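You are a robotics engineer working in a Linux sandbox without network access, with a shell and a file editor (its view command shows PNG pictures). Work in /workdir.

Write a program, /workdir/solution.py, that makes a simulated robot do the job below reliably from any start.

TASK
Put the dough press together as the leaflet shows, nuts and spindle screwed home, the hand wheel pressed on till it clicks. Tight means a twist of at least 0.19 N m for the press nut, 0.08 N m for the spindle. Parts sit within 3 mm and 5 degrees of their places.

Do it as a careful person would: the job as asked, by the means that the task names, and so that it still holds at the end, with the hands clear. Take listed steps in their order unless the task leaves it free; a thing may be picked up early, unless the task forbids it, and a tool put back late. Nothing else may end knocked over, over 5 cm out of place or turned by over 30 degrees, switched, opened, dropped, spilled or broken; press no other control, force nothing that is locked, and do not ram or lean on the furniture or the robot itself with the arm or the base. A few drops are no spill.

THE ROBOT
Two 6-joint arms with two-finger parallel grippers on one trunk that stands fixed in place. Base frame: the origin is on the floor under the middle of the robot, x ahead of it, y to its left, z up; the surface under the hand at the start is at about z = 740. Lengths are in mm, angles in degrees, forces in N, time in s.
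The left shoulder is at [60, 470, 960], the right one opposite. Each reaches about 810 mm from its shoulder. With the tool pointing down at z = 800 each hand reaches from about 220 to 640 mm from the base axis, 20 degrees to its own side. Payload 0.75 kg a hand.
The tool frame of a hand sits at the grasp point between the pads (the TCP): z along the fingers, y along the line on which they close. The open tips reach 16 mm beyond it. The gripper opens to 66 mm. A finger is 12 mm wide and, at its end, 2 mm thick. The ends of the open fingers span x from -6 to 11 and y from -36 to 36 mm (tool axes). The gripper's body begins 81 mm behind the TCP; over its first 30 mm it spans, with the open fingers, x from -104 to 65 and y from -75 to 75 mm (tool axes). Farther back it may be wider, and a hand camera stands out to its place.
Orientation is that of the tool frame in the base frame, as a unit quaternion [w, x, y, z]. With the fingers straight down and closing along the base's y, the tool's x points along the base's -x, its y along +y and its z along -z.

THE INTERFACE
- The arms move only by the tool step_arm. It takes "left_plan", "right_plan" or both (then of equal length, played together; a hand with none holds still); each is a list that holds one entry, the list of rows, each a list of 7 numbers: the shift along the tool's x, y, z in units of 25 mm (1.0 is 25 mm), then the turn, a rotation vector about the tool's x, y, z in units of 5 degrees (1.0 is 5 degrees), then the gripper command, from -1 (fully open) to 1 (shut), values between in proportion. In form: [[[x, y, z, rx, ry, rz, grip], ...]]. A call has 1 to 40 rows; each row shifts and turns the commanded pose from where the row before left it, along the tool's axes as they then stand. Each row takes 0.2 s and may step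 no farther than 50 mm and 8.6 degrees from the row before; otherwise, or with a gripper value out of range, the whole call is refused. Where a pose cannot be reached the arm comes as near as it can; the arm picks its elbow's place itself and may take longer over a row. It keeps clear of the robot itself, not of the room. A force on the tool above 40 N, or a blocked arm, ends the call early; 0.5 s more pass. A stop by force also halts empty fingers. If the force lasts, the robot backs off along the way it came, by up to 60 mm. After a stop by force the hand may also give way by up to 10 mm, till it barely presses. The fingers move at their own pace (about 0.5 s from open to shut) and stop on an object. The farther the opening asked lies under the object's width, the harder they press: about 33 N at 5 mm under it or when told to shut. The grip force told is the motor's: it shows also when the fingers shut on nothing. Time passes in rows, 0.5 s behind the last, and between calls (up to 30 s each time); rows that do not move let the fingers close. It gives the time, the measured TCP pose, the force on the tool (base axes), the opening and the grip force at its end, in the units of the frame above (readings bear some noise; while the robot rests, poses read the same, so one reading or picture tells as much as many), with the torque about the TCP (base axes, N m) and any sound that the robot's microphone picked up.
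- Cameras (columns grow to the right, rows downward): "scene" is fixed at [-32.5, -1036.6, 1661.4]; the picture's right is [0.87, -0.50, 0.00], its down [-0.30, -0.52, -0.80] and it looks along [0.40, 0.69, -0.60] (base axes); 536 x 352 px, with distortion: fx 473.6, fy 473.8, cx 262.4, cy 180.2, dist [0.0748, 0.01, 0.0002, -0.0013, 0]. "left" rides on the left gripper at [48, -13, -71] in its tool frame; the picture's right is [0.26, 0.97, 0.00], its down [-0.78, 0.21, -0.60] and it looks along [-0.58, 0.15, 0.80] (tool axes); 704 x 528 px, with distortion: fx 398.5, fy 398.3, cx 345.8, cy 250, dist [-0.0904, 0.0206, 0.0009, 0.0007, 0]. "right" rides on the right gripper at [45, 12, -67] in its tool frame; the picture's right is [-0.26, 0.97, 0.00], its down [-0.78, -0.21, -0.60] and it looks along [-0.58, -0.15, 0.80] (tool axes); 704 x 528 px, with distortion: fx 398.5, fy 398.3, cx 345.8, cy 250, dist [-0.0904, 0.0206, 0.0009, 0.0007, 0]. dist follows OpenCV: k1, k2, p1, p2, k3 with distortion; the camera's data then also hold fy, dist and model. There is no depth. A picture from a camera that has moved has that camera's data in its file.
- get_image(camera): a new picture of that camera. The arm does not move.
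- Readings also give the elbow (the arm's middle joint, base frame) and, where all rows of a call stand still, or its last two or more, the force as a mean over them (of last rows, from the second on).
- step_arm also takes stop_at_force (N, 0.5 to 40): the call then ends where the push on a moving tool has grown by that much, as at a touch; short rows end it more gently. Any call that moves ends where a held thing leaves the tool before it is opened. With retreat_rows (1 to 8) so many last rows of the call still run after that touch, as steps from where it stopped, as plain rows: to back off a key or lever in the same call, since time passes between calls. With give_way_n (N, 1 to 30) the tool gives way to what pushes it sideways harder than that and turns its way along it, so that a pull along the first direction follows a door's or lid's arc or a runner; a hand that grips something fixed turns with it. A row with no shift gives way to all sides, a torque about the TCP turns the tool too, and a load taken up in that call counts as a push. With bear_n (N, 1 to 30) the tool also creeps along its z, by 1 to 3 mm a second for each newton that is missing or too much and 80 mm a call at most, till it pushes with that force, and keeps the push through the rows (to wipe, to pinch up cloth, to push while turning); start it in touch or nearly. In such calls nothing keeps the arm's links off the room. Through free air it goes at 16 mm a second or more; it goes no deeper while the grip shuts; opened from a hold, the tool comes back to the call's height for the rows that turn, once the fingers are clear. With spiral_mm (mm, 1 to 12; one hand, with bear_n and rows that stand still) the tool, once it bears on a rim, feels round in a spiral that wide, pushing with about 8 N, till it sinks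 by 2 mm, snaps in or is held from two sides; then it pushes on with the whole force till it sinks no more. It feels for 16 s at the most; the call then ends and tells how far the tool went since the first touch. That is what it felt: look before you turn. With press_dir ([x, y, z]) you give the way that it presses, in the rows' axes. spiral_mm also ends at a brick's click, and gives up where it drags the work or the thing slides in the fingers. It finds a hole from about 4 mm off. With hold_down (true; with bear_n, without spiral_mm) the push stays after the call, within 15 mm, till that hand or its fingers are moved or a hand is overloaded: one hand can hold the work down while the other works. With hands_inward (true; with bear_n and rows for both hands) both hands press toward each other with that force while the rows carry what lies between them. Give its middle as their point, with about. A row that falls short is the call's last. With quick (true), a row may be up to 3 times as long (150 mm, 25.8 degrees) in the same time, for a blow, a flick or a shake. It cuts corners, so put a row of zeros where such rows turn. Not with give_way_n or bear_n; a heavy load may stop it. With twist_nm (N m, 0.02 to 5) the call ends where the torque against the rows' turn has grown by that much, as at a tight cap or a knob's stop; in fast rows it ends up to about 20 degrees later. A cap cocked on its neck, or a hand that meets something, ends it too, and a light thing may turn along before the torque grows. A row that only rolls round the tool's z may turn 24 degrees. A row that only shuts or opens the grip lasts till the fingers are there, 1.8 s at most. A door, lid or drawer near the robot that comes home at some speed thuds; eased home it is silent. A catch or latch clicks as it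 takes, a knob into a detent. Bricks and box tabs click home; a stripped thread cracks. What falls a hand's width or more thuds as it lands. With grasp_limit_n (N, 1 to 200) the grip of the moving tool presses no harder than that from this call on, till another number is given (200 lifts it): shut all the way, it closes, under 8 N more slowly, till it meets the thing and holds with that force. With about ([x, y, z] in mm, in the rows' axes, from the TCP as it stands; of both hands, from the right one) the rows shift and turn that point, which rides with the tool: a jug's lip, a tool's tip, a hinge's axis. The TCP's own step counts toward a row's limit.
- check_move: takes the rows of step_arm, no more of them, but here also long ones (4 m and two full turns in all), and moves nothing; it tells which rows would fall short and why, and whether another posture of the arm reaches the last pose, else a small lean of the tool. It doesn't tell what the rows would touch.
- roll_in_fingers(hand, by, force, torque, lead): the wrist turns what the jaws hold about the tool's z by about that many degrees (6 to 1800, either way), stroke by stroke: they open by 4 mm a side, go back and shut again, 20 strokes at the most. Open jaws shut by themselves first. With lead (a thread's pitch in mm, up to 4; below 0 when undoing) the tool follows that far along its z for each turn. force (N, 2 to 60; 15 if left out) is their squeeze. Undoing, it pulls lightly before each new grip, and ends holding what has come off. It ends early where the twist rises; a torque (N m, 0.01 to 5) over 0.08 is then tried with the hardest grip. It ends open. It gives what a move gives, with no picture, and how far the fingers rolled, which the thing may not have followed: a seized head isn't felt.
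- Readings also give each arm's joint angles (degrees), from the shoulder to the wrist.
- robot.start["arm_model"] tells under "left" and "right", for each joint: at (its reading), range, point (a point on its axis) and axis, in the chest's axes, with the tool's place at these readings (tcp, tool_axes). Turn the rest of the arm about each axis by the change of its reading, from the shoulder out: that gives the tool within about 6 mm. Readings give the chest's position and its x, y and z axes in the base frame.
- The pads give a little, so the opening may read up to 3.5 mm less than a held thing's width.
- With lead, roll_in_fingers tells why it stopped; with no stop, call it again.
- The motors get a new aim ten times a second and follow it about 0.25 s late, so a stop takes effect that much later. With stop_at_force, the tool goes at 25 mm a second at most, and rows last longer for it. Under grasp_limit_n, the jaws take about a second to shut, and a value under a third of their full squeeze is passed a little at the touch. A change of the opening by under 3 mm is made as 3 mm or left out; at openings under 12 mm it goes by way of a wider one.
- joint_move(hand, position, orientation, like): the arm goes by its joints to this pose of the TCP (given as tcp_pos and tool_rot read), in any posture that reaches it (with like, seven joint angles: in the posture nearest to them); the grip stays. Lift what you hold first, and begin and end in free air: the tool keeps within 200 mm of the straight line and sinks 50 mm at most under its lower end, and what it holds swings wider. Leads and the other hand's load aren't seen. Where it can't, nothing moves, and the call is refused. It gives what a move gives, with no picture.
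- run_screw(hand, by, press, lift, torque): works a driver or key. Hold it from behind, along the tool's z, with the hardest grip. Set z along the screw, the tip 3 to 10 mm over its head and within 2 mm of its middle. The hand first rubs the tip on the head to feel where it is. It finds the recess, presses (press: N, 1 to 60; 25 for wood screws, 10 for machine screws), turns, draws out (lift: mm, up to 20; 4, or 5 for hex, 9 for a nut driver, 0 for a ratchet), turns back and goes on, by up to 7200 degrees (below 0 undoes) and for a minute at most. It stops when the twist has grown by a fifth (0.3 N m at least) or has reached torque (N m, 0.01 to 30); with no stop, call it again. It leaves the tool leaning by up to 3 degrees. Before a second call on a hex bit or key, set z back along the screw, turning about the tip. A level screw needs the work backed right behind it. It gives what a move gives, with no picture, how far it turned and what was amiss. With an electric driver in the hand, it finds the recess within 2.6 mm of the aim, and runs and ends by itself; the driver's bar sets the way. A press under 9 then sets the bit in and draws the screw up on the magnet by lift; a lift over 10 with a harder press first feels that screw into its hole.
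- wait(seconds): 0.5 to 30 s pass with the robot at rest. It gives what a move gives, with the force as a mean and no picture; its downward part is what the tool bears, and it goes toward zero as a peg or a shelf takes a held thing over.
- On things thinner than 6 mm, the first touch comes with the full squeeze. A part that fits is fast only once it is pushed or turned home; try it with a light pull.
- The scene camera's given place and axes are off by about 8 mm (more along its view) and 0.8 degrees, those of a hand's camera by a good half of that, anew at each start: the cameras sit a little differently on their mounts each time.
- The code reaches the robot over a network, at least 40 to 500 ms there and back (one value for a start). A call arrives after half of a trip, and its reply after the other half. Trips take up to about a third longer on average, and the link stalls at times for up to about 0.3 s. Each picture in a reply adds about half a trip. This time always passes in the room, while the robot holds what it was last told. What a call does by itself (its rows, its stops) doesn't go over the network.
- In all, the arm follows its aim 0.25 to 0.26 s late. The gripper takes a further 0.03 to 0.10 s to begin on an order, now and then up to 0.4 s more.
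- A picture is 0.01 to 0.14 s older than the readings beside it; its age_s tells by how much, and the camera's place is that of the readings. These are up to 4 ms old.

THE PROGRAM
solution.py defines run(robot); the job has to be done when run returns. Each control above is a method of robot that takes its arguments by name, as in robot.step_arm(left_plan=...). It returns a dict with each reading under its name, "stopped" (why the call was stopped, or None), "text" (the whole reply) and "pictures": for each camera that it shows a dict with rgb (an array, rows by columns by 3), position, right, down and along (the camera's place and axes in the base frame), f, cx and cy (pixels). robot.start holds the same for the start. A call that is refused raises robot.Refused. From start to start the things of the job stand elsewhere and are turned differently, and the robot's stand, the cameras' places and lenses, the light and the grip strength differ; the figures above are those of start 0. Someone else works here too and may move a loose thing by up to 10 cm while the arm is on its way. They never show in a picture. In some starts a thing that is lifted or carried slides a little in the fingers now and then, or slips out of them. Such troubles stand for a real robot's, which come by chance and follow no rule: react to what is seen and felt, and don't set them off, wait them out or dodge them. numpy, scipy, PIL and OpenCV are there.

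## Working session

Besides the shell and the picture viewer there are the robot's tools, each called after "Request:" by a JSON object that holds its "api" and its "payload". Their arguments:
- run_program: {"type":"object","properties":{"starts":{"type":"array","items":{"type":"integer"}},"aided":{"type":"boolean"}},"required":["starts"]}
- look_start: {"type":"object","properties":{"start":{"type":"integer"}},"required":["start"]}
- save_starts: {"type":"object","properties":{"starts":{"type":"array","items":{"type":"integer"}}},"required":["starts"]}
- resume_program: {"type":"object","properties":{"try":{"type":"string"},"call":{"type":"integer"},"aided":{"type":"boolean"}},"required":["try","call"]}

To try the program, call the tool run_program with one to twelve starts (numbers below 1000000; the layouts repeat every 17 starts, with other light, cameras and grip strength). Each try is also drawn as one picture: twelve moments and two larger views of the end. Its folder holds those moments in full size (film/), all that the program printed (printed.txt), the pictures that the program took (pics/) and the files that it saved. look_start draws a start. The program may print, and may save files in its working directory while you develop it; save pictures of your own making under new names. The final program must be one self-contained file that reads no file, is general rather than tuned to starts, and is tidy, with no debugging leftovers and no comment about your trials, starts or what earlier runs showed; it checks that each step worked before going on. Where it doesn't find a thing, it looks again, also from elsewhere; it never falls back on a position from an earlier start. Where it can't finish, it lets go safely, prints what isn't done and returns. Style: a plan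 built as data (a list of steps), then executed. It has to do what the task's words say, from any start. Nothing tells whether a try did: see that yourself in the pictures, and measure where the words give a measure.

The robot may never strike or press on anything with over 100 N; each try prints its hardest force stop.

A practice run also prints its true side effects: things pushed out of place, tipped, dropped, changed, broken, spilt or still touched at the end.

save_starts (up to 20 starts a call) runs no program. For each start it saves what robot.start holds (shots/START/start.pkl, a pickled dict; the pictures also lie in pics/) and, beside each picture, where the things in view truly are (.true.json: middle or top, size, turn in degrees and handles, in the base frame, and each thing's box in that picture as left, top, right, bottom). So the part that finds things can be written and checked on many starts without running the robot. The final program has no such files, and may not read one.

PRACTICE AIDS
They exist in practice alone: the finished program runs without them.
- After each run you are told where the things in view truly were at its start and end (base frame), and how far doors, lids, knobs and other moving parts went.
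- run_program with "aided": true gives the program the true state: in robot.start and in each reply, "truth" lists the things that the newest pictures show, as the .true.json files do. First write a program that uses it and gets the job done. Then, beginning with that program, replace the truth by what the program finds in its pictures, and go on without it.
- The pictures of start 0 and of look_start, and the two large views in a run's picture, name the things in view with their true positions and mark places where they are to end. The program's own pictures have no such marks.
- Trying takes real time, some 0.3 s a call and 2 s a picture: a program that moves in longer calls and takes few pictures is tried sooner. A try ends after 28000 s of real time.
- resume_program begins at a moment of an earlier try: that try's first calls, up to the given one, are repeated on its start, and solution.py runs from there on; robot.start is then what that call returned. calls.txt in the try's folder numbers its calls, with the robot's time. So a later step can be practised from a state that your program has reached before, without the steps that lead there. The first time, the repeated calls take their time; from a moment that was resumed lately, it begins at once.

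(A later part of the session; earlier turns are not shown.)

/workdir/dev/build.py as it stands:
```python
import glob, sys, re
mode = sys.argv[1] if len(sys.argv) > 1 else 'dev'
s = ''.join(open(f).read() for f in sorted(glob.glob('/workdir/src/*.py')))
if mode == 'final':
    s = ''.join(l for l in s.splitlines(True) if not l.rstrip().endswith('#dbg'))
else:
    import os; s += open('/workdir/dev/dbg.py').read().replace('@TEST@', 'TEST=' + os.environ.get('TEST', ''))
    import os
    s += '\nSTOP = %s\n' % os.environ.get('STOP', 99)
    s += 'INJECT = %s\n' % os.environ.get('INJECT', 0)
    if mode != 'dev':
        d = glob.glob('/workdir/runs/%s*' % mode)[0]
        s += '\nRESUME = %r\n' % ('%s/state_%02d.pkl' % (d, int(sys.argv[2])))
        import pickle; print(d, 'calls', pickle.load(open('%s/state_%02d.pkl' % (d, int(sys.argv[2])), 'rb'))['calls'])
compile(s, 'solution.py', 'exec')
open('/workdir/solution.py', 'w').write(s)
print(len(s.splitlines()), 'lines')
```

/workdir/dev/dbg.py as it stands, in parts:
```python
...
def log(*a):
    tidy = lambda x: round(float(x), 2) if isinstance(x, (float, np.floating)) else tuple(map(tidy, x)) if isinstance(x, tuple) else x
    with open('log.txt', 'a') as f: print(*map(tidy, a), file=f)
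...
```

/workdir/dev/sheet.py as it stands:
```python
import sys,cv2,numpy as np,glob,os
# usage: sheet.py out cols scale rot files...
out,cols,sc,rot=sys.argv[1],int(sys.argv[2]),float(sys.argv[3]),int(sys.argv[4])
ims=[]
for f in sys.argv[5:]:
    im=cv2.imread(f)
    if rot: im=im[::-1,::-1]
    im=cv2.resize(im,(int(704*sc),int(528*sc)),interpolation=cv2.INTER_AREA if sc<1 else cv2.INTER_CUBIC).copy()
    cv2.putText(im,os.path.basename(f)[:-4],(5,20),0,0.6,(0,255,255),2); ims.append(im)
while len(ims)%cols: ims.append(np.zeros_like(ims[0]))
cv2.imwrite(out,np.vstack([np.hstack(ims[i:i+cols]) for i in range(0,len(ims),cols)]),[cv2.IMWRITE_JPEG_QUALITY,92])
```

Request:
{"api": "run_program", "payload": {"starts": [50,51,54,55,56,59,60,63], "aided": true}}

```text
start 50: the program ran to its end; ended at 1788 s after 941 calls; force stops 1, the hardest at 40 N; side effects: none; picture: runs/025_start50/film.png
truly, at the start (base frame, mm): press stand middle [566.0, -25.0, 823.0], turned -91.0 degrees; ribbon die middle [485.0, 324.0, 752.0], turned -150.0 degrees; noodle die middle [480.0, 214.0, 752.0], turned -84.0 degrees; press barrel middle [622.0, 314.0, 773.0], turned -118.0 degrees; piston middle [622.0, 222.0, 776.0], turned -14.0 degrees; yoke middle [636.0, -361.0, 754.0], turned -122.0 degrees; press nut middle [396.0, -228.0, 747.0], turned -75.0 degrees; press nut middle [459.0, -133.0, 747.0], turned 15.0 degrees; spindle middle [586.0, -206.0, 754.0], turned 1.0 degrees; hand wheel middle [458.0, -392.0, 752.0], turned -136.0 degrees; yoke tray middle [551.0, -314.0, 752.0], turned -91.0 degrees; barrel tray middle [544.0, 281.0, 747.0], turned -84.0 degrees
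truly, at the end (base frame, mm): press stand middle [367.0, 11.0, 823.0], turned 139.0 degrees; ribbon die middle [395.0, 43.0, 762.0], turned 140.0 degrees; noodle die middle [348.0, -12.0, 803.0], turned -65.0 degrees; press barrel middle [347.0, -11.0, 835.0], turned -100.0 degrees; piston middle [347.0, -11.0, 843.0], turned -48.0 degrees; yoke middle [347.0, -11.0, 892.0], turned -40.0 degrees; press nut middle [310.0, 21.0, 901.0], turned 63.0 degrees; press nut middle [386.0, -44.0, 901.0], turned -8.0 degrees; spindle middle [347.0, -11.0, 903.0], turned 170.0 degrees; hand wheel middle [347.0, -11.0, 926.0], turned -115.0 degrees; teal t-shirt middle [516.0, 545.0, 775.0], its own corners (two of the hem, then the upper outer ends) [[582.0, 541.0, 741.0], [524.0, 540.0, 741.0], [482.0, 639.0, 741.0], [571.0, 467.0, 746.0]], the middle of its top edge [429.0, 546.0, 748.0], 19% lying open; yoke tray middle [551.0, -314.0, 752.0], turned -91.0 degrees; barrel tray middle [543.0, 282.0, 747.0], turned -85.0 degrees; blue tea towel middle [540.0, -627.0, 761.0], its own corners [[530.0, -572.0, 741.0], [611.0, -721.0, 741.0], [559.0, -717.0, 757.0], [444.0, -517.0, 741.0]], 23% lying open; orange dish cloth middle [285.0, -721.0, 752.0], its own corners [[243.0, -702.0, 741.0], [205.0, -744.0, 740.0], [378.0, -819.0, 741.0], [359.0, -644.0, 741.0]], 46% lying open
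Trying to slide the stand within reach: the second nut slipped out of the fingers
Trying to set the barrel on the die: the barrel slipped out of the fingers
Trying to put the piston in the barrel: the piston slipped out of the fingers
Trying to put the yoke on the studs: the yoke slipped out of the fingers
Trying to screw the first nut home: the first nut slipped out of the fingers
Trying to screw the first nut home: the first nut slipped out of the fingers
Trying to screw the second nut home: the second nut slipped out of the fingers
Trying to press the hand wheel on: the hand wheel slipped out of the fingers
Trying to press the hand wheel on: the hand wheel slipped out of the fingers
The press is put together.

start 51: the program ran to its end; ended at 4958 s after 1323 calls; force stops 0; side effects: none; picture: runs/025_start51/film.png
truly, at the start (base frame, mm): press stand middle [506.0, -119.0, 823.0], turned -80.0 degrees; ribbon die middle [588.0, 91.0, 752.0], turned 26.0 degrees; noodle die middle [490.0, 117.0, 752.0], turned 48.0 degrees; press barrel middle [580.0, 191.0, 773.0], turned -80.0 degrees; piston middle [527.0, 284.0, 776.0], turned 67.0 degrees; yoke middle [628.0, -446.0, 754.0], turned 92.0 degrees; press nut middle [439.0, -369.0, 751.0], turned 23.0 degrees; press nut middle [450.0, -246.0, 747.0], turned -75.0 degrees; spindle middle [541.0, -306.0, 754.0], turned 165.0 degrees; hand wheel middle [542.0, -478.0, 752.0], turned -48.0 degrees; yoke tray middle [520.0, -402.0, 752.0], turned -88.0 degrees; barrel tray middle [521.0, 186.0, 747.0], turned -92.0 degrees; press leaflet middle [780.0, -110.0, 873.0], turned -90.0 degrees
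truly, at the end (base frame, mm): press stand middle [323.0, -39.0, 823.0], turned -30.0 degrees; ribbon die middle [303.0, -76.0, 762.0], turned 150.0 degrees; noodle die middle [339.0, -13.0, 803.0], turned 47.0 degrees; press barrel middle [338.0, -14.0, 835.0], turned -65.0 degrees; piston middle [419.0, 74.0, 762.0], turned -162.0 degrees; yoke middle [628.0, -446.0, 754.0], turned 92.0 degrees; press nut middle [440.0, -369.0, 751.0], turned 23.0 degrees; press nut middle [477.0, -317.0, 751.0], turned -119.0 degrees; spindle middle [542.0, -303.0, 754.0], turned 109.0 degrees; hand wheel middle [542.0, -478.0, 752.0], turned -48.0 degrees; teal t-shirt middle [466.0, 445.0, 775.0], its own corners (two of the hem, then the upper outer ends) [[532.0, 441.0, 741.0], [474.0, 440.0, 741.0], [432.0, 539.0, 741.0], [521.0, 367.0, 746.0]], the middle of its top edge [379.0, 446.0, 748.0], 19% lying open; yoke tray middle [520.0, -402.0, 752.0], turned -88.0 degrees; barrel tray middle [521.0, 186.0, 747.0], turned -92.0 degrees; blue tea towel middle [490.0, -727.0, 761.0], its own corners [[480.0, -672.0, 741.0], [561.0, -821.0, 741.0], [509.0, -817.0, 757.0], [394.0, -617.0, 741.0]], 23% lying open; pink t-shirt middle [685.0, 454.0, 774.0], its own corners (two of the hem, then the upper outer ends) [[705.0, 500.0, 741.0], [701.0, 434.0, 741.0], [711.0, 365.0, 741.0], [649.0, 525.0, 741.0]], the middle of its top edge [693.0, 416.0, 796.0], 18% lying open
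Trying to slide the stand within reach: the second nut slipped out of the fingers
Trying to lay the noodle die in the cradle: the noodle die slipped out of the fingers
Trying to lay the ribbon die in its ring: the ribbon die slipped out of the fingers
Trying to put the piston in the barrel: the piston slipped out of the fingers
Trying to put the piston in the barrel: the piston cannot be taken up
Trying to put the piston in the barrel: the piston is nowhere to be seen
Trying to put the piston in the barrel: the piston cannot be taken up
Trying to put the piston in the barrel: the piston cannot be taken up
Not done: put the piston in the barrel; put the yoke on the studs; screw the first nut home; screw the second nut home; screw the spindle home; press the hand wheel on

start 54: the program ran to its end; ended at 746 s after 438 calls; force stops 0; side effects: none; picture: runs/025_start54/film.png
truly, at the start (base frame, mm): press stand middle [591.0, -7.0, 823.0], turned -129.0 degrees; ribbon die middle [463.0, 281.0, 752.0], turned -132.0 degrees; noodle die middle [473.0, 201.0, 752.0], turned -178.0 degrees; press barrel middle [542.0, 173.0, 773.0], turned -1.0 degrees; piston middle [670.0, 205.0, 776.0], turned -177.0 degrees; yoke middle [629.0, -268.0, 754.0], turned -124.0 degrees; press nut middle [467.0, -291.0, 751.0], turned 180.0 degrees; press nut middle [303.0, -198.0, 747.0], turned -73.0 degrees; spindle middle [530.0, -246.0, 754.0], turned 126.0 degrees; yoke tray middle [560.0, -290.0, 752.0], turned -90.0 degrees; barrel tray middle [560.0, 260.0, 747.0], turned -88.0 degrees
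truly, at the end (base frame, mm): press stand middle [336.0, 7.0, 823.0], turned 128.0 degrees; ribbon die middle [370.0, 33.0, 762.0], turned 129.0 degrees; noodle die middle [314.0, -12.0, 803.0], turned -167.0 degrees; press barrel middle [314.0, -12.0, 835.0], turned -16.0 degrees; piston middle [313.0, -12.0, 843.0], turned 147.0 degrees; yoke middle [313.0, -11.0, 892.0], turned -52.0 degrees; press nut middle [719.0, 133.0, 747.0], turned 152.0 degrees; press nut middle [303.0, -198.0, 747.0], turned -73.0 degrees; spindle middle [533.0, -245.0, 754.0], turned 70.0 degrees; hand wheel middle [503.0, -368.0, 752.0], turned -135.0 degrees; teal t-shirt middle [516.0, 545.0, 775.0], its own corners (two of the hem, then the upper outer ends) [[582.0, 541.0, 741.0], [524.0, 540.0, 741.0], [481.0, 640.0, 741.0], [571.0, 467.0, 746.0]], the middle of its top edge [429.0, 546.0, 748.0], 19% lying open; blue tea towel middle [540.0, -626.0, 761.0], its own corners [[530.0, -572.0, 741.0], [611.0, -721.0, 741.0], [559.0, -716.0, 757.0], [444.0, -517.0, 741.0]], 23% lying open; orange dish cloth middle [285.0, -721.0, 752.0], its own corners [[243.0, -702.0, 741.0], [206.0, -744.0, 740.0], [379.0, -819.0, 741.0], [359.0, -644.0, 741.0]], 46% lying open; yoke tray middle [560.0, -290.0, 752.0], turned -90.0 degrees; barrel tray middle [560.0, 260.0, 747.0], turned -88.0 degrees
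Trying to lay the noodle die in the cradle: the noodle die slipped out of the fingers
Trying to lay the ribbon die in its ring: the ribbon die slipped out of the fingers
Trying to set the barrel on the die: the barrel slipped out of the fingers
Trying to screw the first nut home: the first nut slipped out of the fingers
Trying to screw the first nut home: no hand can get at the first nut
Trying to screw the first nut home: no hand can get at the first nut
Trying to screw the first nut home: no hand can get at the first nut
Trying to screw the first nut home: no hand can get at the first nut
Not done: screw the first nut home; screw the second nut home; screw the spindle home; press the hand wheel on

start 55: the program ran to its end; ended at 1682 s after 690 calls; force stops 0; side effects: none; picture: runs/025_start55/film.png
truly, at the start (base frame, mm): press stand middle [511.0, -8.0, 823.0], turned -15.0 degrees; ribbon die middle [499.0, 382.0, 752.0], turned 41.0 degrees; noodle die middle [505.0, 223.0, 752.0], turned -23.0 degrees; press barrel middle [581.0, 363.0, 773.0], turned -107.0 degrees; piston middle [653.0, 230.0, 776.0], turned 73.0 degrees; yoke middle [668.0, -264.0, 754.0], turned -104.0 degrees; press nut middle [370.0, -221.0, 747.0], turned -29.0 degrees; press nut middle [480.0, -209.0, 751.0], turned 21.0 degrees; spindle middle [592.0, -266.0, 754.0], turned -35.0 degrees; hand wheel middle [493.0, -356.0, 752.0], turned 98.0 degrees; yoke tray middle [570.0, -279.0, 752.0], turned -88.0 degrees; barrel tray middle [553.0, 287.0, 747.0], turned -90.0 degrees
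truly, at the end (base frame, mm): press stand middle [273.0, -38.0, 823.0], turned -86.0 degrees; ribbon die middle [230.0, -40.0, 762.0], turned 94.0 degrees; noodle die middle [303.0, -37.0, 803.0], turned -46.0 degrees; press barrel middle [199.0, -211.0, 765.0], turned 180.0 degrees; piston middle [653.0, 230.0, 776.0], turned 73.0 degrees; yoke middle [667.0, -265.0, 754.0], turned -104.0 degrees; press nut middle [370.0, -221.0, 747.0], turned -29.0 degrees; press nut middle [479.0, -212.0, 751.0], turned 22.0 degrees; spindle middle [593.0, -266.0, 754.0], turned 21.0 degrees; hand wheel middle [493.0, -359.0, 752.0], turned 99.0 degrees; teal t-shirt middle [516.0, 545.0, 775.0], its own corners (two of the hem, then the upper outer ends) [[582.0, 541.0, 741.0], [524.0, 540.0, 741.0], [482.0, 639.0, 741.0], [571.0, 467.0, 746.0]], the middle of its top edge [429.0, 546.0, 748.0], 19% lying open; barrel tray middle [553.0, 287.0, 747.0], turned -90.0 degrees; blue tea towel middle [540.0, -627.0, 761.0], its own corners [[530.0, -572.0, 741.0], [611.0, -721.0, 741.0], [559.0, -717.0, 757.0], [444.0, -517.0, 741.0]], 23% lying open; orange dish cloth middle [285.0, -721.0, 752.0], its own corners [[243.0, -702.0, 741.0], [205.0, -744.0, 740.0], [378.0, -819.0, 741.0], [359.0, -644.0, 741.0]], 46% lying open; yoke tray middle [570.0, -281.0, 752.0], turned -87.0 degrees
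Trying to lay the noodle die in the cradle: the noodle die slipped out of the fingers
Trying to lay the ribbon die in its ring: the ribbon die slipped out of the fingers
Trying to set the barrel on the die: the barrel slipped out of the fingers
Trying to set the barrel on the die: no hand can get at the barrel
Trying to set the barrel on the die: no hand can get at the barrel
Trying to set the barrel on the die: no hand can get at the barrel
Trying to set the barrel on the die: no hand can get at the barrel
Not done: set the barrel on the die; put the piston in the barrel; put the yoke on the studs; screw the first nut home; screw the second nut home; screw the spindle home; press the hand wheel on

start 56: the program ran to its end; ended at 1636 s after 763 calls; force stops 0; side effects: none; picture: runs/025_start56/film.png
truly, at the start (base frame, mm): press stand middle [521.0, -73.0, 823.0], turned 84.0 degrees; ribbon die middle [396.0, 276.0, 752.0], turned -12.0 degrees; noodle die middle [457.0, 144.0, 752.0], turned 31.0 degrees; press barrel middle [536.0, 306.0, 773.0], turned 70.0 degrees; piston middle [585.0, 207.0, 776.0], turned 109.0 degrees; yoke middle [602.0, -358.0, 754.0], turned 74.0 degrees; press nut middle [311.0, -209.0, 747.0], turned 116.0 degrees; press nut middle [417.0, -366.0, 751.0], turned 0.0 degrees; spindle middle [458.0, -237.0, 754.0], turned -149.0 degrees; hand wheel middle [513.0, -360.0, 752.0], turned 62.0 degrees; barrel tray middle [494.0, 222.0, 747.0], turned -86.0 degrees; yoke tray middle [510.0, -340.0, 752.0], turned -90.0 degrees
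truly, at the end (base frame, mm): press stand middle [316.0, -9.0, 823.0], turned 131.0 degrees; ribbon die middle [348.0, 19.0, 762.0], turned -47.0 degrees; noodle die middle [293.0, -29.0, 803.0], turned 55.0 degrees; press barrel middle [294.0, -29.0, 835.0], turned 30.0 degrees; piston middle [294.0, -30.0, 843.0], turned 90.0 degrees; yoke middle [294.0, -29.0, 892.0], turned 131.0 degrees; press nut middle [326.0, -67.0, 901.0], turned 104.0 degrees; press nut middle [260.0, 9.0, 901.0], turned 37.0 degrees; spindle middle [294.0, -29.0, 903.0], turned -49.0 degrees; hand wheel middle [294.0, -29.0, 926.0], turned 113.0 degrees; teal t-shirt middle [466.0, 495.0, 775.0], its own corners (two of the hem, then the upper outer ends) [[532.0, 491.0, 741.0], [474.0, 490.0, 741.0], [432.0, 589.0, 741.0], [521.0, 417.0, 746.0]], the middle of its top edge [379.0, 496.0, 748.0], 19% lying open; yoke tray middle [511.0, -339.0, 752.0], turned -90.0 degrees; barrel tray middle [493.0, 225.0, 747.0], turned -88.0 degrees; blue tea towel middle [490.0, -677.0, 761.0], its own corners [[480.0, -622.0, 741.0], [561.0, -771.0, 741.0], [509.0, -767.0, 757.0], [394.0, -567.0, 741.0]], 23% lying open; orange dish cloth middle [235.0, -771.0, 752.0], its own corners [[193.0, -752.0, 741.0], [155.0, -794.0, 740.0], [328.0, -869.0, 741.0], [309.0, -694.0, 741.0]], 46% lying open
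Trying to lay the noodle die in the cradle: the noodle die slipped out of the fingers
Trying to lay the ribbon die in its ring: the ribbon die slipped out of the fingers
Trying to put the piston in the barrel: the piston slipped out of the fingers
Trying to put the yoke on the studs: the yoke slipped out of the fingers
Trying to screw the first nut home: the first nut slipped out of the fingers
Trying to screw the first nut home: the first nut slipped out of the fingers
Trying to press the hand wheel on: the hand wheel slipped out of the fingers
The press is put together.

start 59: the program ran to its end; ended at 1397 s after 669 calls; force stops 0; side effects: pr nut1 on the floor; picture: runs/025_start59/film.png
truly, at the start (base frame, mm): press stand middle [596.0, 138.0, 823.0], turned 93.0 degrees; ribbon die middle [476.0, 405.0, 752.0], turned 1.0 degrees; noodle die middle [532.0, 312.0, 752.0], turned 163.0 degrees; press barrel middle [575.0, 454.0, 773.0], turned 80.0 degrees; piston middle [662.0, 348.0, 776.0], turned 76.0 degrees; yoke middle [685.0, -168.0, 754.0], turned 103.0 degrees; press nut middle [438.0, -38.0, 747.0], turned 140.0 degrees; press nut middle [347.0, -101.0, 747.0], turned -148.0 degrees; spindle middle [545.0, -121.0, 754.0], turned 72.0 degrees; hand wheel middle [584.0, -262.0, 752.0], turned -61.0 degrees; barrel tray middle [559.0, 384.0, 747.0], turned -90.0 degrees; yoke tray middle [575.0, -202.0, 752.0], turned -89.0 degrees
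truly, at the end (base frame, mm): press stand middle [315.0, -42.0, 823.0], turned 80.0 degrees; ribbon die middle [357.0, -49.0, 762.0], turned -99.0 degrees; noodle die middle [285.0, -37.0, 803.0], turned 105.0 degrees; press barrel middle [286.0, -37.0, 835.0], turned -101.0 degrees; piston middle [286.0, -37.0, 843.0], turned 27.0 degrees; yoke middle [286.0, -37.0, 892.0], turned -100.0 degrees; press nut middle [485.0, -181.0, 751.0], turned 125.0 degrees; spindle middle [535.0, -117.0, 754.0], turned 146.0 degrees; hand wheel middle [585.0, -263.0, 752.0], turned -61.0 degrees; orange dish cloth middle [285.0, -621.0, 752.0], its own corners [[243.0, -602.0, 741.0], [205.0, -644.0, 740.0], [378.0, -719.0, 741.0], [359.0, -544.0, 741.0]], 46% lying open; blue tea towel middle [540.0, -527.0, 761.0], its own corners [[530.0, -472.0, 741.0], [611.0, -621.0, 741.0], [559.0, -617.0, 757.0], [444.0, -417.0, 741.0]], 23% lying open; barrel tray middle [559.0, 384.0, 747.0], turned -90.0 degrees; teal t-shirt middle [516.0, 645.0, 775.0], its own corners (two of the hem, then the upper outer ends) [[582.0, 641.0, 741.0], [524.0, 640.0, 741.0], [482.0, 739.0, 741.0], [571.0, 567.0, 746.0]], the middle of its top edge [429.0, 646.0, 748.0], 19% lying open
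Trying to lay the noodle die in the cradle: the noodle die slipped out of the fingers
Trying to lay the ribbon die in its ring: the ribbon die slipped out of the fingers
Trying to set the barrel on the die: the barrel slipped out of the fingers
Trying to put the yoke on the studs: the yoke slipped out of the fingers
Trying to screw the first nut home: the first nut slipped out of the fingers
Trying to screw the first nut home: the first nut is nowhere to be seen
Trying to screw the first nut home: the first nut is nowhere to be seen
Trying to screw the first nut home: the first nut is nowhere to be seen
Trying to screw the first nut home: the first nut is nowhere to be seen
Not done: screw the first nut home; screw the second nut home; screw the spindle home; press the hand wheel on

start 60: the program ran to its end; ended at 5321 s after 1819 calls; force stops 0; side effects: none; picture: runs/025_start60/film.png
truly, at the start (base frame, mm): press stand middle [533.0, 4.0, 823.0], turned -85.0 degrees; ribbon die middle [478.0, 379.0, 752.0], turned -170.0 degrees; noodle die middle [441.0, 252.0, 752.0], turned 141.0 degrees; press barrel middle [567.0, 298.0, 773.0], turned 101.0 degrees; piston middle [549.0, 369.0, 776.0], turned 6.0 degrees; yoke middle [634.0, -344.0, 754.0], turned 32.0 degrees; press nut middle [445.0, -187.0, 751.0], turned -8.0 degrees; press nut middle [438.0, -272.0, 751.0], turned 165.0 degrees; spindle middle [640.0, -243.0, 754.0], turned 55.0 degrees; hand wheel middle [493.0, -386.0, 752.0], turned -168.0 degrees; barrel tray middle [548.0, 280.0, 747.0], turned -95.0 degrees; teal t-shirt middle [516.0, 545.0, 775.0], its own corners (two of the hem, then the upper outer ends) [[582.0, 541.0, 741.0], [524.0, 540.0, 741.0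], [482.0, 639.0, 741.0], [571.0, 467.0, 746.0]], the middle of its top edge [429.0, 546.0, 748.0], 19% lying open
truly, at the end (base frame, mm): press stand middle [345.0, 5.0, 823.0], turned 169.0 degrees; ribbon die middle [352.0, 45.0, 762.0], turned 171.0 degrees; noodle die middle [340.0, -26.0, 803.0], turned 176.0 degrees; press barrel middle [340.0, -26.0, 835.0], turned 77.0 degrees; piston middle [340.0, -26.0, 843.0], turned -60.0 degrees; yoke middle [339.0, -25.0, 892.0], turned -11.0 degrees; press nut middle [389.0, -34.0, 901.0], turned -32.0 degrees; press nut middle [290.0, -16.0, 901.0], turned 13.0 degrees; spindle middle [441.0, 75.0, 750.0], turned -159.0 degrees; hand wheel middle [570.0, -342.0, 752.0], turned -175.0 degrees; teal t-shirt middle [517.0, 542.0, 772.0], its own corners (two of the hem, then the upper outer ends) [[582.0, 541.0, 742.0], [524.0, 540.0, 741.0], [481.0, 639.0, 741.0], [571.0, 467.0, 746.0]], the middle of its top edge [428.0, 544.0, 747.0], 20% lying open; blue tea towel middle [540.0, -627.0, 761.0], its own corners [[530.0, -572.0, 741.0], [611.0, -721.0, 741.0], [559.0, -717.0, 757.0], [444.0, -517.0, 741.0]], 23% lying open; barrel tray middle [548.0, 280.0, 747.0], turned -95.0 degrees; yoke tray middle [563.0, -281.0, 752.0], turned -89.0 degrees; orange dish cloth middle [285.0, -721.0, 752.0], its own corners [[243.0, -702.0, 741.0], [205.0, -744.0, 740.0], [378.0, -819.0, 741.0], [359.0, -644.0, 741.0]], 46% lying open
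Trying to lay the ribbon die in its ring: the ribbon die slipped out of the fingers
Trying to set the barrel on the die: the barrel slipped out of the fingers
Trying to put the piston in the barrel: the piston slipped out of the fingers
Trying to screw the spindle home: the spindle slipped out of the fingers
Trying to screw the spindle home: the spindle slipped out of the fingers
Trying to screw the spindle home: the spindle is nowhere to be seen
Trying to screw the spindle home: the spindle cannot be taken up
Trying to screw the spindle home: no hand can get at the spindle
Not done: screw the spindle home; press the hand wheel on

start 63: the program ran to its end; ended at 3130 s after 1293 calls; force stops 6, the hardest at 49 N; side effects: none; picture: runs/025_start63/film.png
truly, at the start (base frame, mm): press stand middle [609.0, 112.0, 823.0], turned -96.0 degrees; ribbon die middle [449.0, 393.0, 752.0], turned 172.0 degrees; noodle die middle [585.0, 300.0, 752.0], turned 177.0 degrees; press barrel middle [554.0, 448.0, 773.0], turned 167.0 degrees; piston middle [673.0, 284.0, 776.0], turned -169.0 degrees; yoke middle [632.0, -254.0, 754.0], turned -81.0 degrees; press nut middle [441.0, -41.0, 747.0], turned 54.0 degrees; press nut middle [325.0, -39.0, 747.0], turned -30.0 degrees; spindle middle [425.0, -281.0, 754.0], turned -76.0 degrees; hand wheel middle [551.0, -195.0, 752.0], turned -101.0 degrees; barrel tray middle [561.0, 375.0, 747.0], turned -87.0 degrees; yoke tray middle [544.0, -215.0, 752.0], turned -87.0 degrees; teal t-shirt middle [516.0, 645.0, 775.0], its own corners (two of the hem, then the upper outer ends) [[582.0, 641.0, 741.0], [524.0, 640.0, 741.0], [482.0, 739.0, 741.0], [571.0, 567.0, 746.0]], the middle of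 its top edge [429.0, 646.0, 748.0], 19% lying open; press leaflet middle [830.0, 90.0, 873.0], turned -90.0 degrees
truly, at the end (base frame, mm): press stand middle [351.0, -20.0, 823.0], turned 144.0 degrees; ribbon die middle [375.0, 13.0, 762.0], turned 144.0 degrees; noodle die middle [333.0, -44.0, 803.0], turned 118.0 degrees; press barrel middle [332.0, -44.0, 835.0], turned 102.0 degrees; piston middle [331.0, -44.0, 843.0], turned 150.0 degrees; yoke middle [333.0, -44.0, 892.0], turned -36.0 degrees; press nut middle [374.0, -74.0, 901.0], turned 48.0 degrees; press nut middle [293.0, -16.0, 901.0], turned -51.0 degrees; spindle middle [390.0, -111.0, 755.0], turned -71.0 degrees; hand wheel middle [543.0, -209.0, 752.0], turned -97.0 degrees; orange dish cloth middle [285.0, -621.0, 752.0], its own corners [[243.0, -602.0, 741.0], [205.0, -644.0, 740.0], [378.0, -719.0, 741.0], [359.0, -544.0, 741.0]], 46% lying open; blue tea towel middle [540.0, -527.0, 761.0], its own corners [[530.0, -472.0, 741.0], [611.0, -621.0, 741.0], [559.0, -617.0, 757.0], [444.0, -417.0, 741.0]], 23% lying open; barrel tray middle [557.0, 376.0, 747.0], turned -87.0 degrees; teal t-shirt middle [516.0, 645.0, 775.0], its own corners (two of the hem, then the upper outer ends) [[582.0, 641.0, 741.0], [524.0, 640.0, 741.0], [481.0, 739.0, 741.0], [571.0, 567.0, 746.0]], the middle of its top edge [429.0, 646.0, 748.0], 19% lying open; yoke tray middle [537.0, -228.0, 752.0], turned -83.0 degrees
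Trying to slide the stand within reach: the first nut slipped out of the fingers
Trying to lay the noodle die in the cradle: the noodle die slipped out of the fingers
Trying to lay the noodle die in the cradle: the noodle die slipped out of the fingers
Trying to lay the ribbon die in its ring: the ribbon die slipped out of the fingers
Trying to put the piston in the barrel: the piston slipped out of the fingers
Trying to put the yoke on the studs: the yoke slipped out of the fingers
Trying to screw the first nut home: the first nut slipped out of the fingers
Trying to screw the spindle home: the spindle slipped out of the fingers
Trying to screw the spindle home: the spindle slipped out of the fingers
Trying to screw the spindle home: the spindle cannot be taken up
Trying to screw the spindle home: the spindle cannot be taken up
Trying to screw the spindle home: the spindle cannot be taken up
Not done: screw the spindle home; press the hand wheel on
```

```bash
cd /workdir; python dev/build.py; cat > dev/tr.sh <<'EOF'
#!/bin/bash
# tr.sh RUN FROM-pattern NTH LINES : the story of a recovery
f=$(ls -d /workdir/runs/$1*)/log.txt
n=$(grep -n "$2" $f | sed -n "$3p" | cut -d: -f1)
tail -n +$n $f | grep -E "${P:-STEP|INJECTED|meeting|closed|TROUBLE|turn over|measured|second side|set down|fetch|aside|snap .*lookout}" | sed 's/np.float64//g' | sed -E 's/([0-9]\.[0-9]{2})[0-9]+/\1/g' | cut -c1-${W:-150} | head -$4
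EOF
chmod +x dev/tr.sh; echo 51; dev/tr.sh 025_start51 "INJECTED piston" 1 32; echo 54;  dev/tr.sh 025_start54 "INJECTED first" 1 14; echo 55;  dev/tr.sh 025_start55 "INJECTED barrel" 1 14
```

```text
2250 lines
51
  INJECTED piston [349.1, -8.7, 958.3] 0.0
TROUBLE the piston slipped out of the fingers
  snap s070_lookout
  measured piston [411.89  77.88 768.35] 71 (0.49, 0.54, 0.78, 130.8) truly [([419.0, 74.0, 762.0], -162.0)]
  snap s072_lookout
  measured piston [410.33  72.59 778.68] 50 (0.37, 0.57, 0.81, 112.89) truly [([419.0, 74.0, 762.0], -162.0)]
  snap s074_lookout
  snap s075_lookout
  measured piston [672.56  97.52 776.35] 8 (0.32, 0.84, 0.82, 124.9) truly [([419.0, 74.0, 762.0], -162.0)]
  snap s077_lookout
  snap s078_lookout
  measured piston [418.41  32.61 770.11] 134 (0.5, 0.86, 1.32, 35.12) truly [([419.0, 74.0, 762.0], -162.0)]
  second side (0.52, 0.87, 1.35, 34.17) [ 0.13 -0.15 -0.2  -0.39  0.97 -0.53]
 fetch piston -100.0 None
 turn over piston 5.95 left (16, 40) -130
  measured piston [416.63  74.71 763.15] 92 (0.76, 0.91, 1.58, 94.18) truly [([419.0, 74.0, 762.0], -162.0)]
 fetch piston 10.06 ('left', 16, 35.0, array([  29.,   45.,  108.,  105.,   51., -114.]))
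  measured piston [399.27  88.94 753.7 ] 91 (0.3, 0.58, 0.82, 39.0) truly [([419.0, 74.0, 762.0], -162.0)]
  snap s083_lookout
  measured piston [363.98 -42.39 830.82] 1 (0.19, 0.81, 0.42, 39.94) truly [([419.0, 74.0, 762.0], -162.0)]
  snap s085_lookout
  measured piston [420.04  70.39 755.06] 96 (0.49, 0.53, 0.77, 125.49) truly [([419.0, 74.0, 762.0], -162.0)]
  snap s087_lookout
  snap s088_lookout
  snap s089_lookout
  snap s090_lookout
  snap s091_lookout
  measured piston [413.14  76.89 766.32] 83 (0.66, 0.54, 0.94, 132.75) truly [([419.0, 74.0, 762.0], -162.0)]
  second side (0.65, 0.6, 1.13, 126.73) [-0.59 -0.43 -0.65  0.53 -3.97 -0.34]
  snap s094_lookout
  snap s095_lookout
  measured piston [675.33  98.3  781.09] 41 (0.39, 0.95, 1.06, 107.91) truly [([419.0, 74.0, 762.0], -162.0)]
54
  INJECTED first nut [291.2, 27.6, 968.4] 0.0
TROUBLE the first nut slipped out of the fingers
  snap s074_lookout
  snap s075_lookout
  measured first nut [718.83 135.74 748.65] 0 (0.79, 0.95, 1.74, 61.73) truly [([719.0, 133.0, 747.0], 152.0), ([303.0, -198.0, 747.0], -73.0)]
  second side (0.86, 0.94, 1.8, 61.34) [-0.31  0.29 -0.71  0.94  0.19 -0.  ]
 fetch first nut -100.0 None
TROUBLE no hand can get at the first nut
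  snap s082_lookout
  measured first nut [717.05 136.21 749.43] 0 (0.75, 0.94, 1.7, 60.35) truly [([719.0, 133.0, 747.0], 152.0), ([303.0, -198.0, 747.0], -73.0)]
  second side (0.86, 0.93, 1.79, 61.52) [ 1.55  0.47 -0.8   1.03  0.34 -0.  ]
 fetch first nut -100.0 None
TROUBLE no hand can get at the first nut
  snap s088_lookout
55
  INJECTED barrel [301.5, -40.2, 881.3] 0.0
TROUBLE the barrel slipped out of the fingers
  snap s059_lookout
  measured barrel [314.05 -15.61 779.29] 90 (0.73, 1, 1.7, 81.89) truly [([213.0, -207.0, 766.0], -169.0)]
  second side (0.19, 1, 1.19, 110.64) [ 0.52 -1.26  3.01  0.23 -0.78  0.  ]
  second side (0.3, 1, 1.3, 41.76) [ 2.   -0.25  1.47 -0.08 -0.35  0.  ]
  snap s063_lookout
  measured barrel [327.04 -42.4  826.8 ] 92 (0.39, 1, 1.39, 115.95) truly [([213.0, -207.0, 766.0], -169.0)]
  snap s065_lookout
  measured barrel [ 739.9  -169.62  789.8 ] 40 (0.74, 1, 1.66, 118.87) truly [([213.0, -207.0, 766.0], -169.0)]
  second side (0.2, 1, 1.2, 84.09) [ 0.35  0.38  1.31  0.1  -1.13 -0.69]
  second side (0.32, 1, 1.32, 141.52) [-0.61  1.63 -0.    3.37  0.86  0.15]
  snap s069_lookout
  measured barrel [312.71 -57.61 821.01] 90 (0.69, 1, 1.69, 132.28) truly [([213.0, -207.0, 766.0], -169.0)]
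```

```bash
cd /workdir; export P="INJECTED|meeting|closed|TROUBLE|turn over|measured|second side|set down|fetch|aside"; echo 60; dev/tr.sh 025_start60 "INJECTED spindle" 1 44; echo 63;  dev/tr.sh 025_start63 "INJECTED spindle" 1 36
```

```text
60
  INJECTED spindle [574.6, -158.8, 894.4] 0.0
TROUBLE the spindle slipped out of the fingers
  measured spindle [ 625.27 -178.33  765.78] 44 (0.41, 0.92, 1.0, 78.34) truly [([628.0, -162.0, 759.0], 57.0)]
  second side (0.4, 0.83, 0.84, 76.23) [-5.39  0.54 -2.38 -0.44 -2.17 -1.26]
  measured spindle [ 621.17 -168.43  762.57] 54 (0.58, 0.86, 0.96, 96.57) truly [([628.0, -162.0, 759.0], 57.0)]
  second side (0.65, 0.92, 1.25, 85.07) [ 1.65 -0.76 -2.47 -0.06  1.88  0.82]
  measured spindle [ 470.07 -376.06  768.96] 15 (0.29, 0.92, 0.91, 81.01) truly [([628.0, -162.0, 759.0], 57.0)]
  measured spindle [403.22  84.35 764.57] 142 (0.4, 0.96, 0.91, 55.87) truly [([628.0, -162.0, 759.0], 57.0)]
  second side (0.4, 0.94, 1.0, 90.23) [ 6.66  3.46  5.41 -0.48 -1.69  1.01]
  second side (0.19, 0.49, 0.56, 83.84) [-3.84  0.65  2.4  -0.35  0.37 -0.26]
  measured spindle [ 660.72 -167.49  762.68] 136 (0.44, 0.94, 1.06, 58.91) truly [([628.0, -162.0, 759.0], 57.0)]
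  second side (0.24, 0.49, 0.5, 82.8) [-4.06  7.61  1.22  0.29  0.13 -0.03]
  second side (0.12, 0.23, 0.26, 86.32) [-2.8  -9.54 -0.34 -1.95  0.55 -0.58]
 fetch spindle 16.57 ('right', 22, 0.0, array([ 38.,  53.,  71., -56.,  38., -35.]))
  measured spindle [ 622.49 -180.01  766.92] 27 (0.4, 0.85, 1.17, 36.26) truly [([628.0, -162.0, 759.0], 57.0)]
 fetch spindle 17.6 ('right', 22, 0.0, array([ 33.,  55.,  59., -24.,  48.,  -4.]))
  measured spindle [ 623.54 -167.12  757.65] 56 (0.64, 0.93, 1.08, 100.86) truly [([628.0, -162.0, 759.0], 57.0)]
 fetch spindle -100.0 None
 aside spindle 11.66 right (10, 49) 80.0 56 to 80 [ 480.   -233.41  749.6 ] -90.0
  measured spindle [ 621.25 -166.68  757.23] 56 (0.6, 0.0, 0.6, 18.52) truly [([628.0, -162.0, 759.0], 57.0)]
  measured spindle [ 625.22 -166.83  757.26] 57 (0.66, 0.89, 1.15, 92.92) truly [([628.0, -162.0, 759.0], 57.0)]
  second side (0.74, 0.9, 1.34, 85.83) [-0.49 -0.87  1.6  -1.3  -0.11 -0.02]
 fetch spindle -100.0 None
 aside spindle 11.67 right (10, 49) 80.0 57 to 80 [ 480.   -233.41  749.6 ] -90.0
  measured spindle [ 622.22 -166.07  756.5 ] 57 (0.66, 0.57, 1.23, 27.48) truly [([628.0, -162.0, 759.0], 57.0)]
  measured spindle [ 622.04 -166.66  756.64] 57 (0.48, 0.36, 0.33, 36.0) truly [([628.0, -162.0, 759.0], 57.0)]
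  closed spindle 0.0 25.4 [-3.04 -3.15 -1.67 -0.41  0.3   0.32]
  measured spindle [ 617.17 -175.21  771.97] 151 (0.42, 0.78, 0.97, 76.04) truly [([631.0, -161.0, 760.0], -32.0)]
  second side (0.42, 0.75, 0.93, 65.76) [ 5.76 -2.38  1.08 -0.73 -0.43  0.44]
  measured spindle [ 630.48 -166.7   754.1 ] 80 (0.45, 0.77, 0.95, 91.36) truly [([631.0, -161.0, 760.0], -32.0)]
  second side (0.34, 0.87, 0.82, 75.57) [ 1.58 -0.29 -3.76 -0.02 -1.78 -0.22]
  second side (0.3, 0.74, 0.73, 93.72) [ 0.07  1.05 -2.17 -0.7  -3.13 -0.39]
  measured spindle [ 702.54 -193.58  753.92] 80 (0.38, 0.91, 0.96, 77.28) truly [([631.0, -161.0, 760.0], -32.0)]
  measured spindle [360.17 -86.68 754.91] 80 (0.18, 0.49, 0.63, 91.48) truly [([631.0, -161.0, 760.0], -32.0)]
  measured spindle [ 538.76 -530.04  755.15] 80 (0.24, 0.87, 0.88, 94.36) truly [([631.0, -161.0, 760.0], -32.0)]
  measured spindle [ 473.45 -369.71  766.74] 165 (0.28, 0.85, 0.85, 79.23) truly [([631.0, -161.0, 760.0], -32.0)]
  measured spindle [402.01  78.38 754.28] 100 (0.42, 0.96, 0.99, 88.63) truly [([631.0, -161.0, 760.0], -32.0)]
  second side (0.35, 0.96, 1.01, 78.29) [ 2.07 -0.43  3.64  0.42  0.7  -0.08]
  second side (0.29, 0.71, 0.86, 78.59) [-2.47  0.39  0.79 -0.29  4.08 -0.49]
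  measured spindle [309.2   97.15 751.78] 80 (0.26, 0.93, 1.08, 94.98) truly [([631.0, -161.0, 760.0], -32.0)]
  measured spindle [ 630.32 -157.73  751.66] 80 (0.41, 0.82, 0.96, 89.94) truly [([631.0, -161.0, 760.0], -32.0)]
  second side (0.36, 0.88, 0.92, 84.8) [ 4.58  3.72  3.63  1.   -3.64 -0.45]
  second side (0.4, 0.78, 0.96, 84.63) [-7.76 -1.36  0.13  0.34  7.89  0.98]
 fetch spindle -100.0 None
63
  INJECTED spindle [469.0, -241.1, 816.8] 0.0
TROUBLE the spindle slipped out of the fingers
  measured spindle [ 460.61 -234.36  750.05] 80 (0.49, 0.78, 1.27, 86.57) truly [([457.0, -238.0, 754.0], 92.0)]
  second side (0.64, 0.81, 1.34, 87.9) [-6.08  2.93 -1.26 -0.56  4.06  0.51]
 fetch spindle 11.58 ('right', 22, 70.0, array([  26.,   43.,   85.,   10.,   58., -126.]))
  measured spindle [ 454.92 -234.47  751.61] 80 (0.6, 0.8, 1.39, 101.82) truly [([457.0, -238.0, 754.0], 92.0)]
  measured spindle [ 455.24 -234.72  752.96] 80 (0.63, 0.69, 1.32, 101.0) truly [([457.0, -238.0, 754.0], 92.0)]
  closed spindle 20.4 31.9 [ 0.86 -0.74  1.05 -0.16 -0.13  0.39]
  INJECTED spindle [337.2, -49.8, 989.5] 0.0
TROUBLE the spindle slipped out of the fingers
  measured spindle [ 377.72 -113.88  768.62] 147 (0.5, 0.85, 1.08, 65.21) truly [([390.0, -111.0, 755.0], -70.0)]
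  second side (0.47, 0.89, 1.17, 65.72) [-0.42 -0.11 -0.49  0.12  0.83 -0.55]
  measured spindle [ 539.35 -213.49  767.1 ] 44 (0.25, 0.96, 0.89, 89.69) truly [([390.0, -111.0, 755.0], -70.0)]
  measured spindle [ 539.83 -198.27  766.38] 46 (0.26, 0.95, 0.91, 74.96) truly [([390.0, -111.0, 755.0], -70.0)]
  measured spindle [ 381.37 -106.93  764.62] 42 (0.3, 0.89, 0.97, 61.47) truly [([390.0, -111.0, 755.0], -70.0)]
  measured spindle [ 555.34 -436.29  767.75] 0 (0.2, 0.81, 0.9, 90.63) truly [([390.0, -111.0, 755.0], -70.0)]
  measured spindle [ 543.54 -436.16  771.42] 0 (0.22, 0.66, 0.8, 92.54) truly [([390.0, -111.0, 755.0], -70.0)]
  measured spindle [327.77 -11.1  906.87] 80 (0.34, 0.58, 0.87, 89.6) truly [([390.0, -111.0, 755.0], -70.0)]
  measured spindle [ 442.48 -105.4   752.78] 80 (0.41, 0.7, 0.92, 46.23) truly [([390.0, -111.0, 755.0], -70.0)]
  second side (0.43, 0.71, 0.94, 46.13) [-0.08 -0.17  0.21 -0.07  0.    0.  ]
  measured spindle [ 510.25 -539.45  756.86] 80 (0.3, 0.67, 0.81, 90.1) truly [([390.0, -111.0, 755.0], -70.0)]
  measured spindle [ 535.18 -473.31  751.12] 80 (0.33, 0.83, 1.04, 95.05) truly [([390.0, -111.0, 755.0], -70.0)]
  measured spindle [279.41 -26.91 918.2 ] 1 (0.41, 0.47, 0.82, 92.32) truly [([390.0, -111.0, 755.0], -70.0)]
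  second side (0.22, 0.47, 0.63, 91.85) [-3.17 -6.81  0.36  1.1   0.08 -0.01]
  second side (0.16, 0.94, 0.57, 94.02) [-2.94 -2.39  0.31 -0.08 -0.74  0.02]
  measured spindle [ 377.81 -112.86  764.64] 30 (0.5, 0.86, 1.12, 62.11) truly [([390.0, -111.0, 755.0], -70.0)]
  second side (0.48, 0.86, 1.12, 62.08) [ 0.36 -0.13  0.14  0.03 -0.37 -0.24]
  measured spindle [ 390.93 -106.59  752.5 ] 80 (0.41, 0.84, 1.0, 72.7) truly [([390.0, -111.0, 755.0], -70.0)]
  second side (0.42, 0.86, 1.02, 73.61) [ 1.96 -1.64  1.79 -0.29 -1.55 -0.19]
  measured spindle [580.14 508.21 769.52] 17 (0.16, 0.5, 0.56, 86.94) truly [([390.0, -111.0, 755.0], -70.0)]
  measured spindle [613.11 644.02 750.82] 80 (0.23, 0.76, 0.86, 88.76) truly [([390.0, -111.0, 755.0], -70.0)]
  measured spindle [405.34 -97.32 752.5 ] 80 (0.46, 0.92, 1.1, 28.88) truly [([390.0, -111.0, 755.0], -70.0)]
  second side (0.51, 0.88, 1.02, 25.87) [ 1.77  0.13 -0.56 -0.17 -2.03 -0.25]
 fetch spindle 12.06 ('right', 22, 55.0, array([33., 50., 76., 37., 76., 15.]))
  measured spindle [ 379.47 -114.81  752.67] 80 (0.54, 0.95, 1.11, 62.96) truly [([390.0, -111.0, 755.0], -70.0)]
 fetch spindle -100.0 None
```

```bash
cd /workdir; n=$(grep -n "INJECTED spindle" runs/025_start63/log.txt | sed -n 2p | cut -d: -f1); tail -n +$n runs/025_start63/log.txt | grep "snap" | head -8 | awk '{print $2}' | tr '\n' ' '; f=$(tail -n +$n runs/025_start63/log.txt | grep "snap" | grep -E "spindle|side|lookout" | head -3 | awk '{print "runs/025_start63/"$2".jpg"}'); n=$(grep -n "INJECTED piston" runs/025_start51/log.txt | sed -n 1p | cut -d: -f1); g=$(tail -n +$n runs/025_start51/log.txt | grep "snap" | grep -E "piston|side" | head -1 | awk '{print "runs/025_start51/"$2".jpg"}'); python dev/sheet.py /tmp/a.png 2 0.7 0 $f $g
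```

```text
s183_watch s184_watch s185_watch s186_watch s187_lookout s188_spindle s189_side s190_lookout 
```

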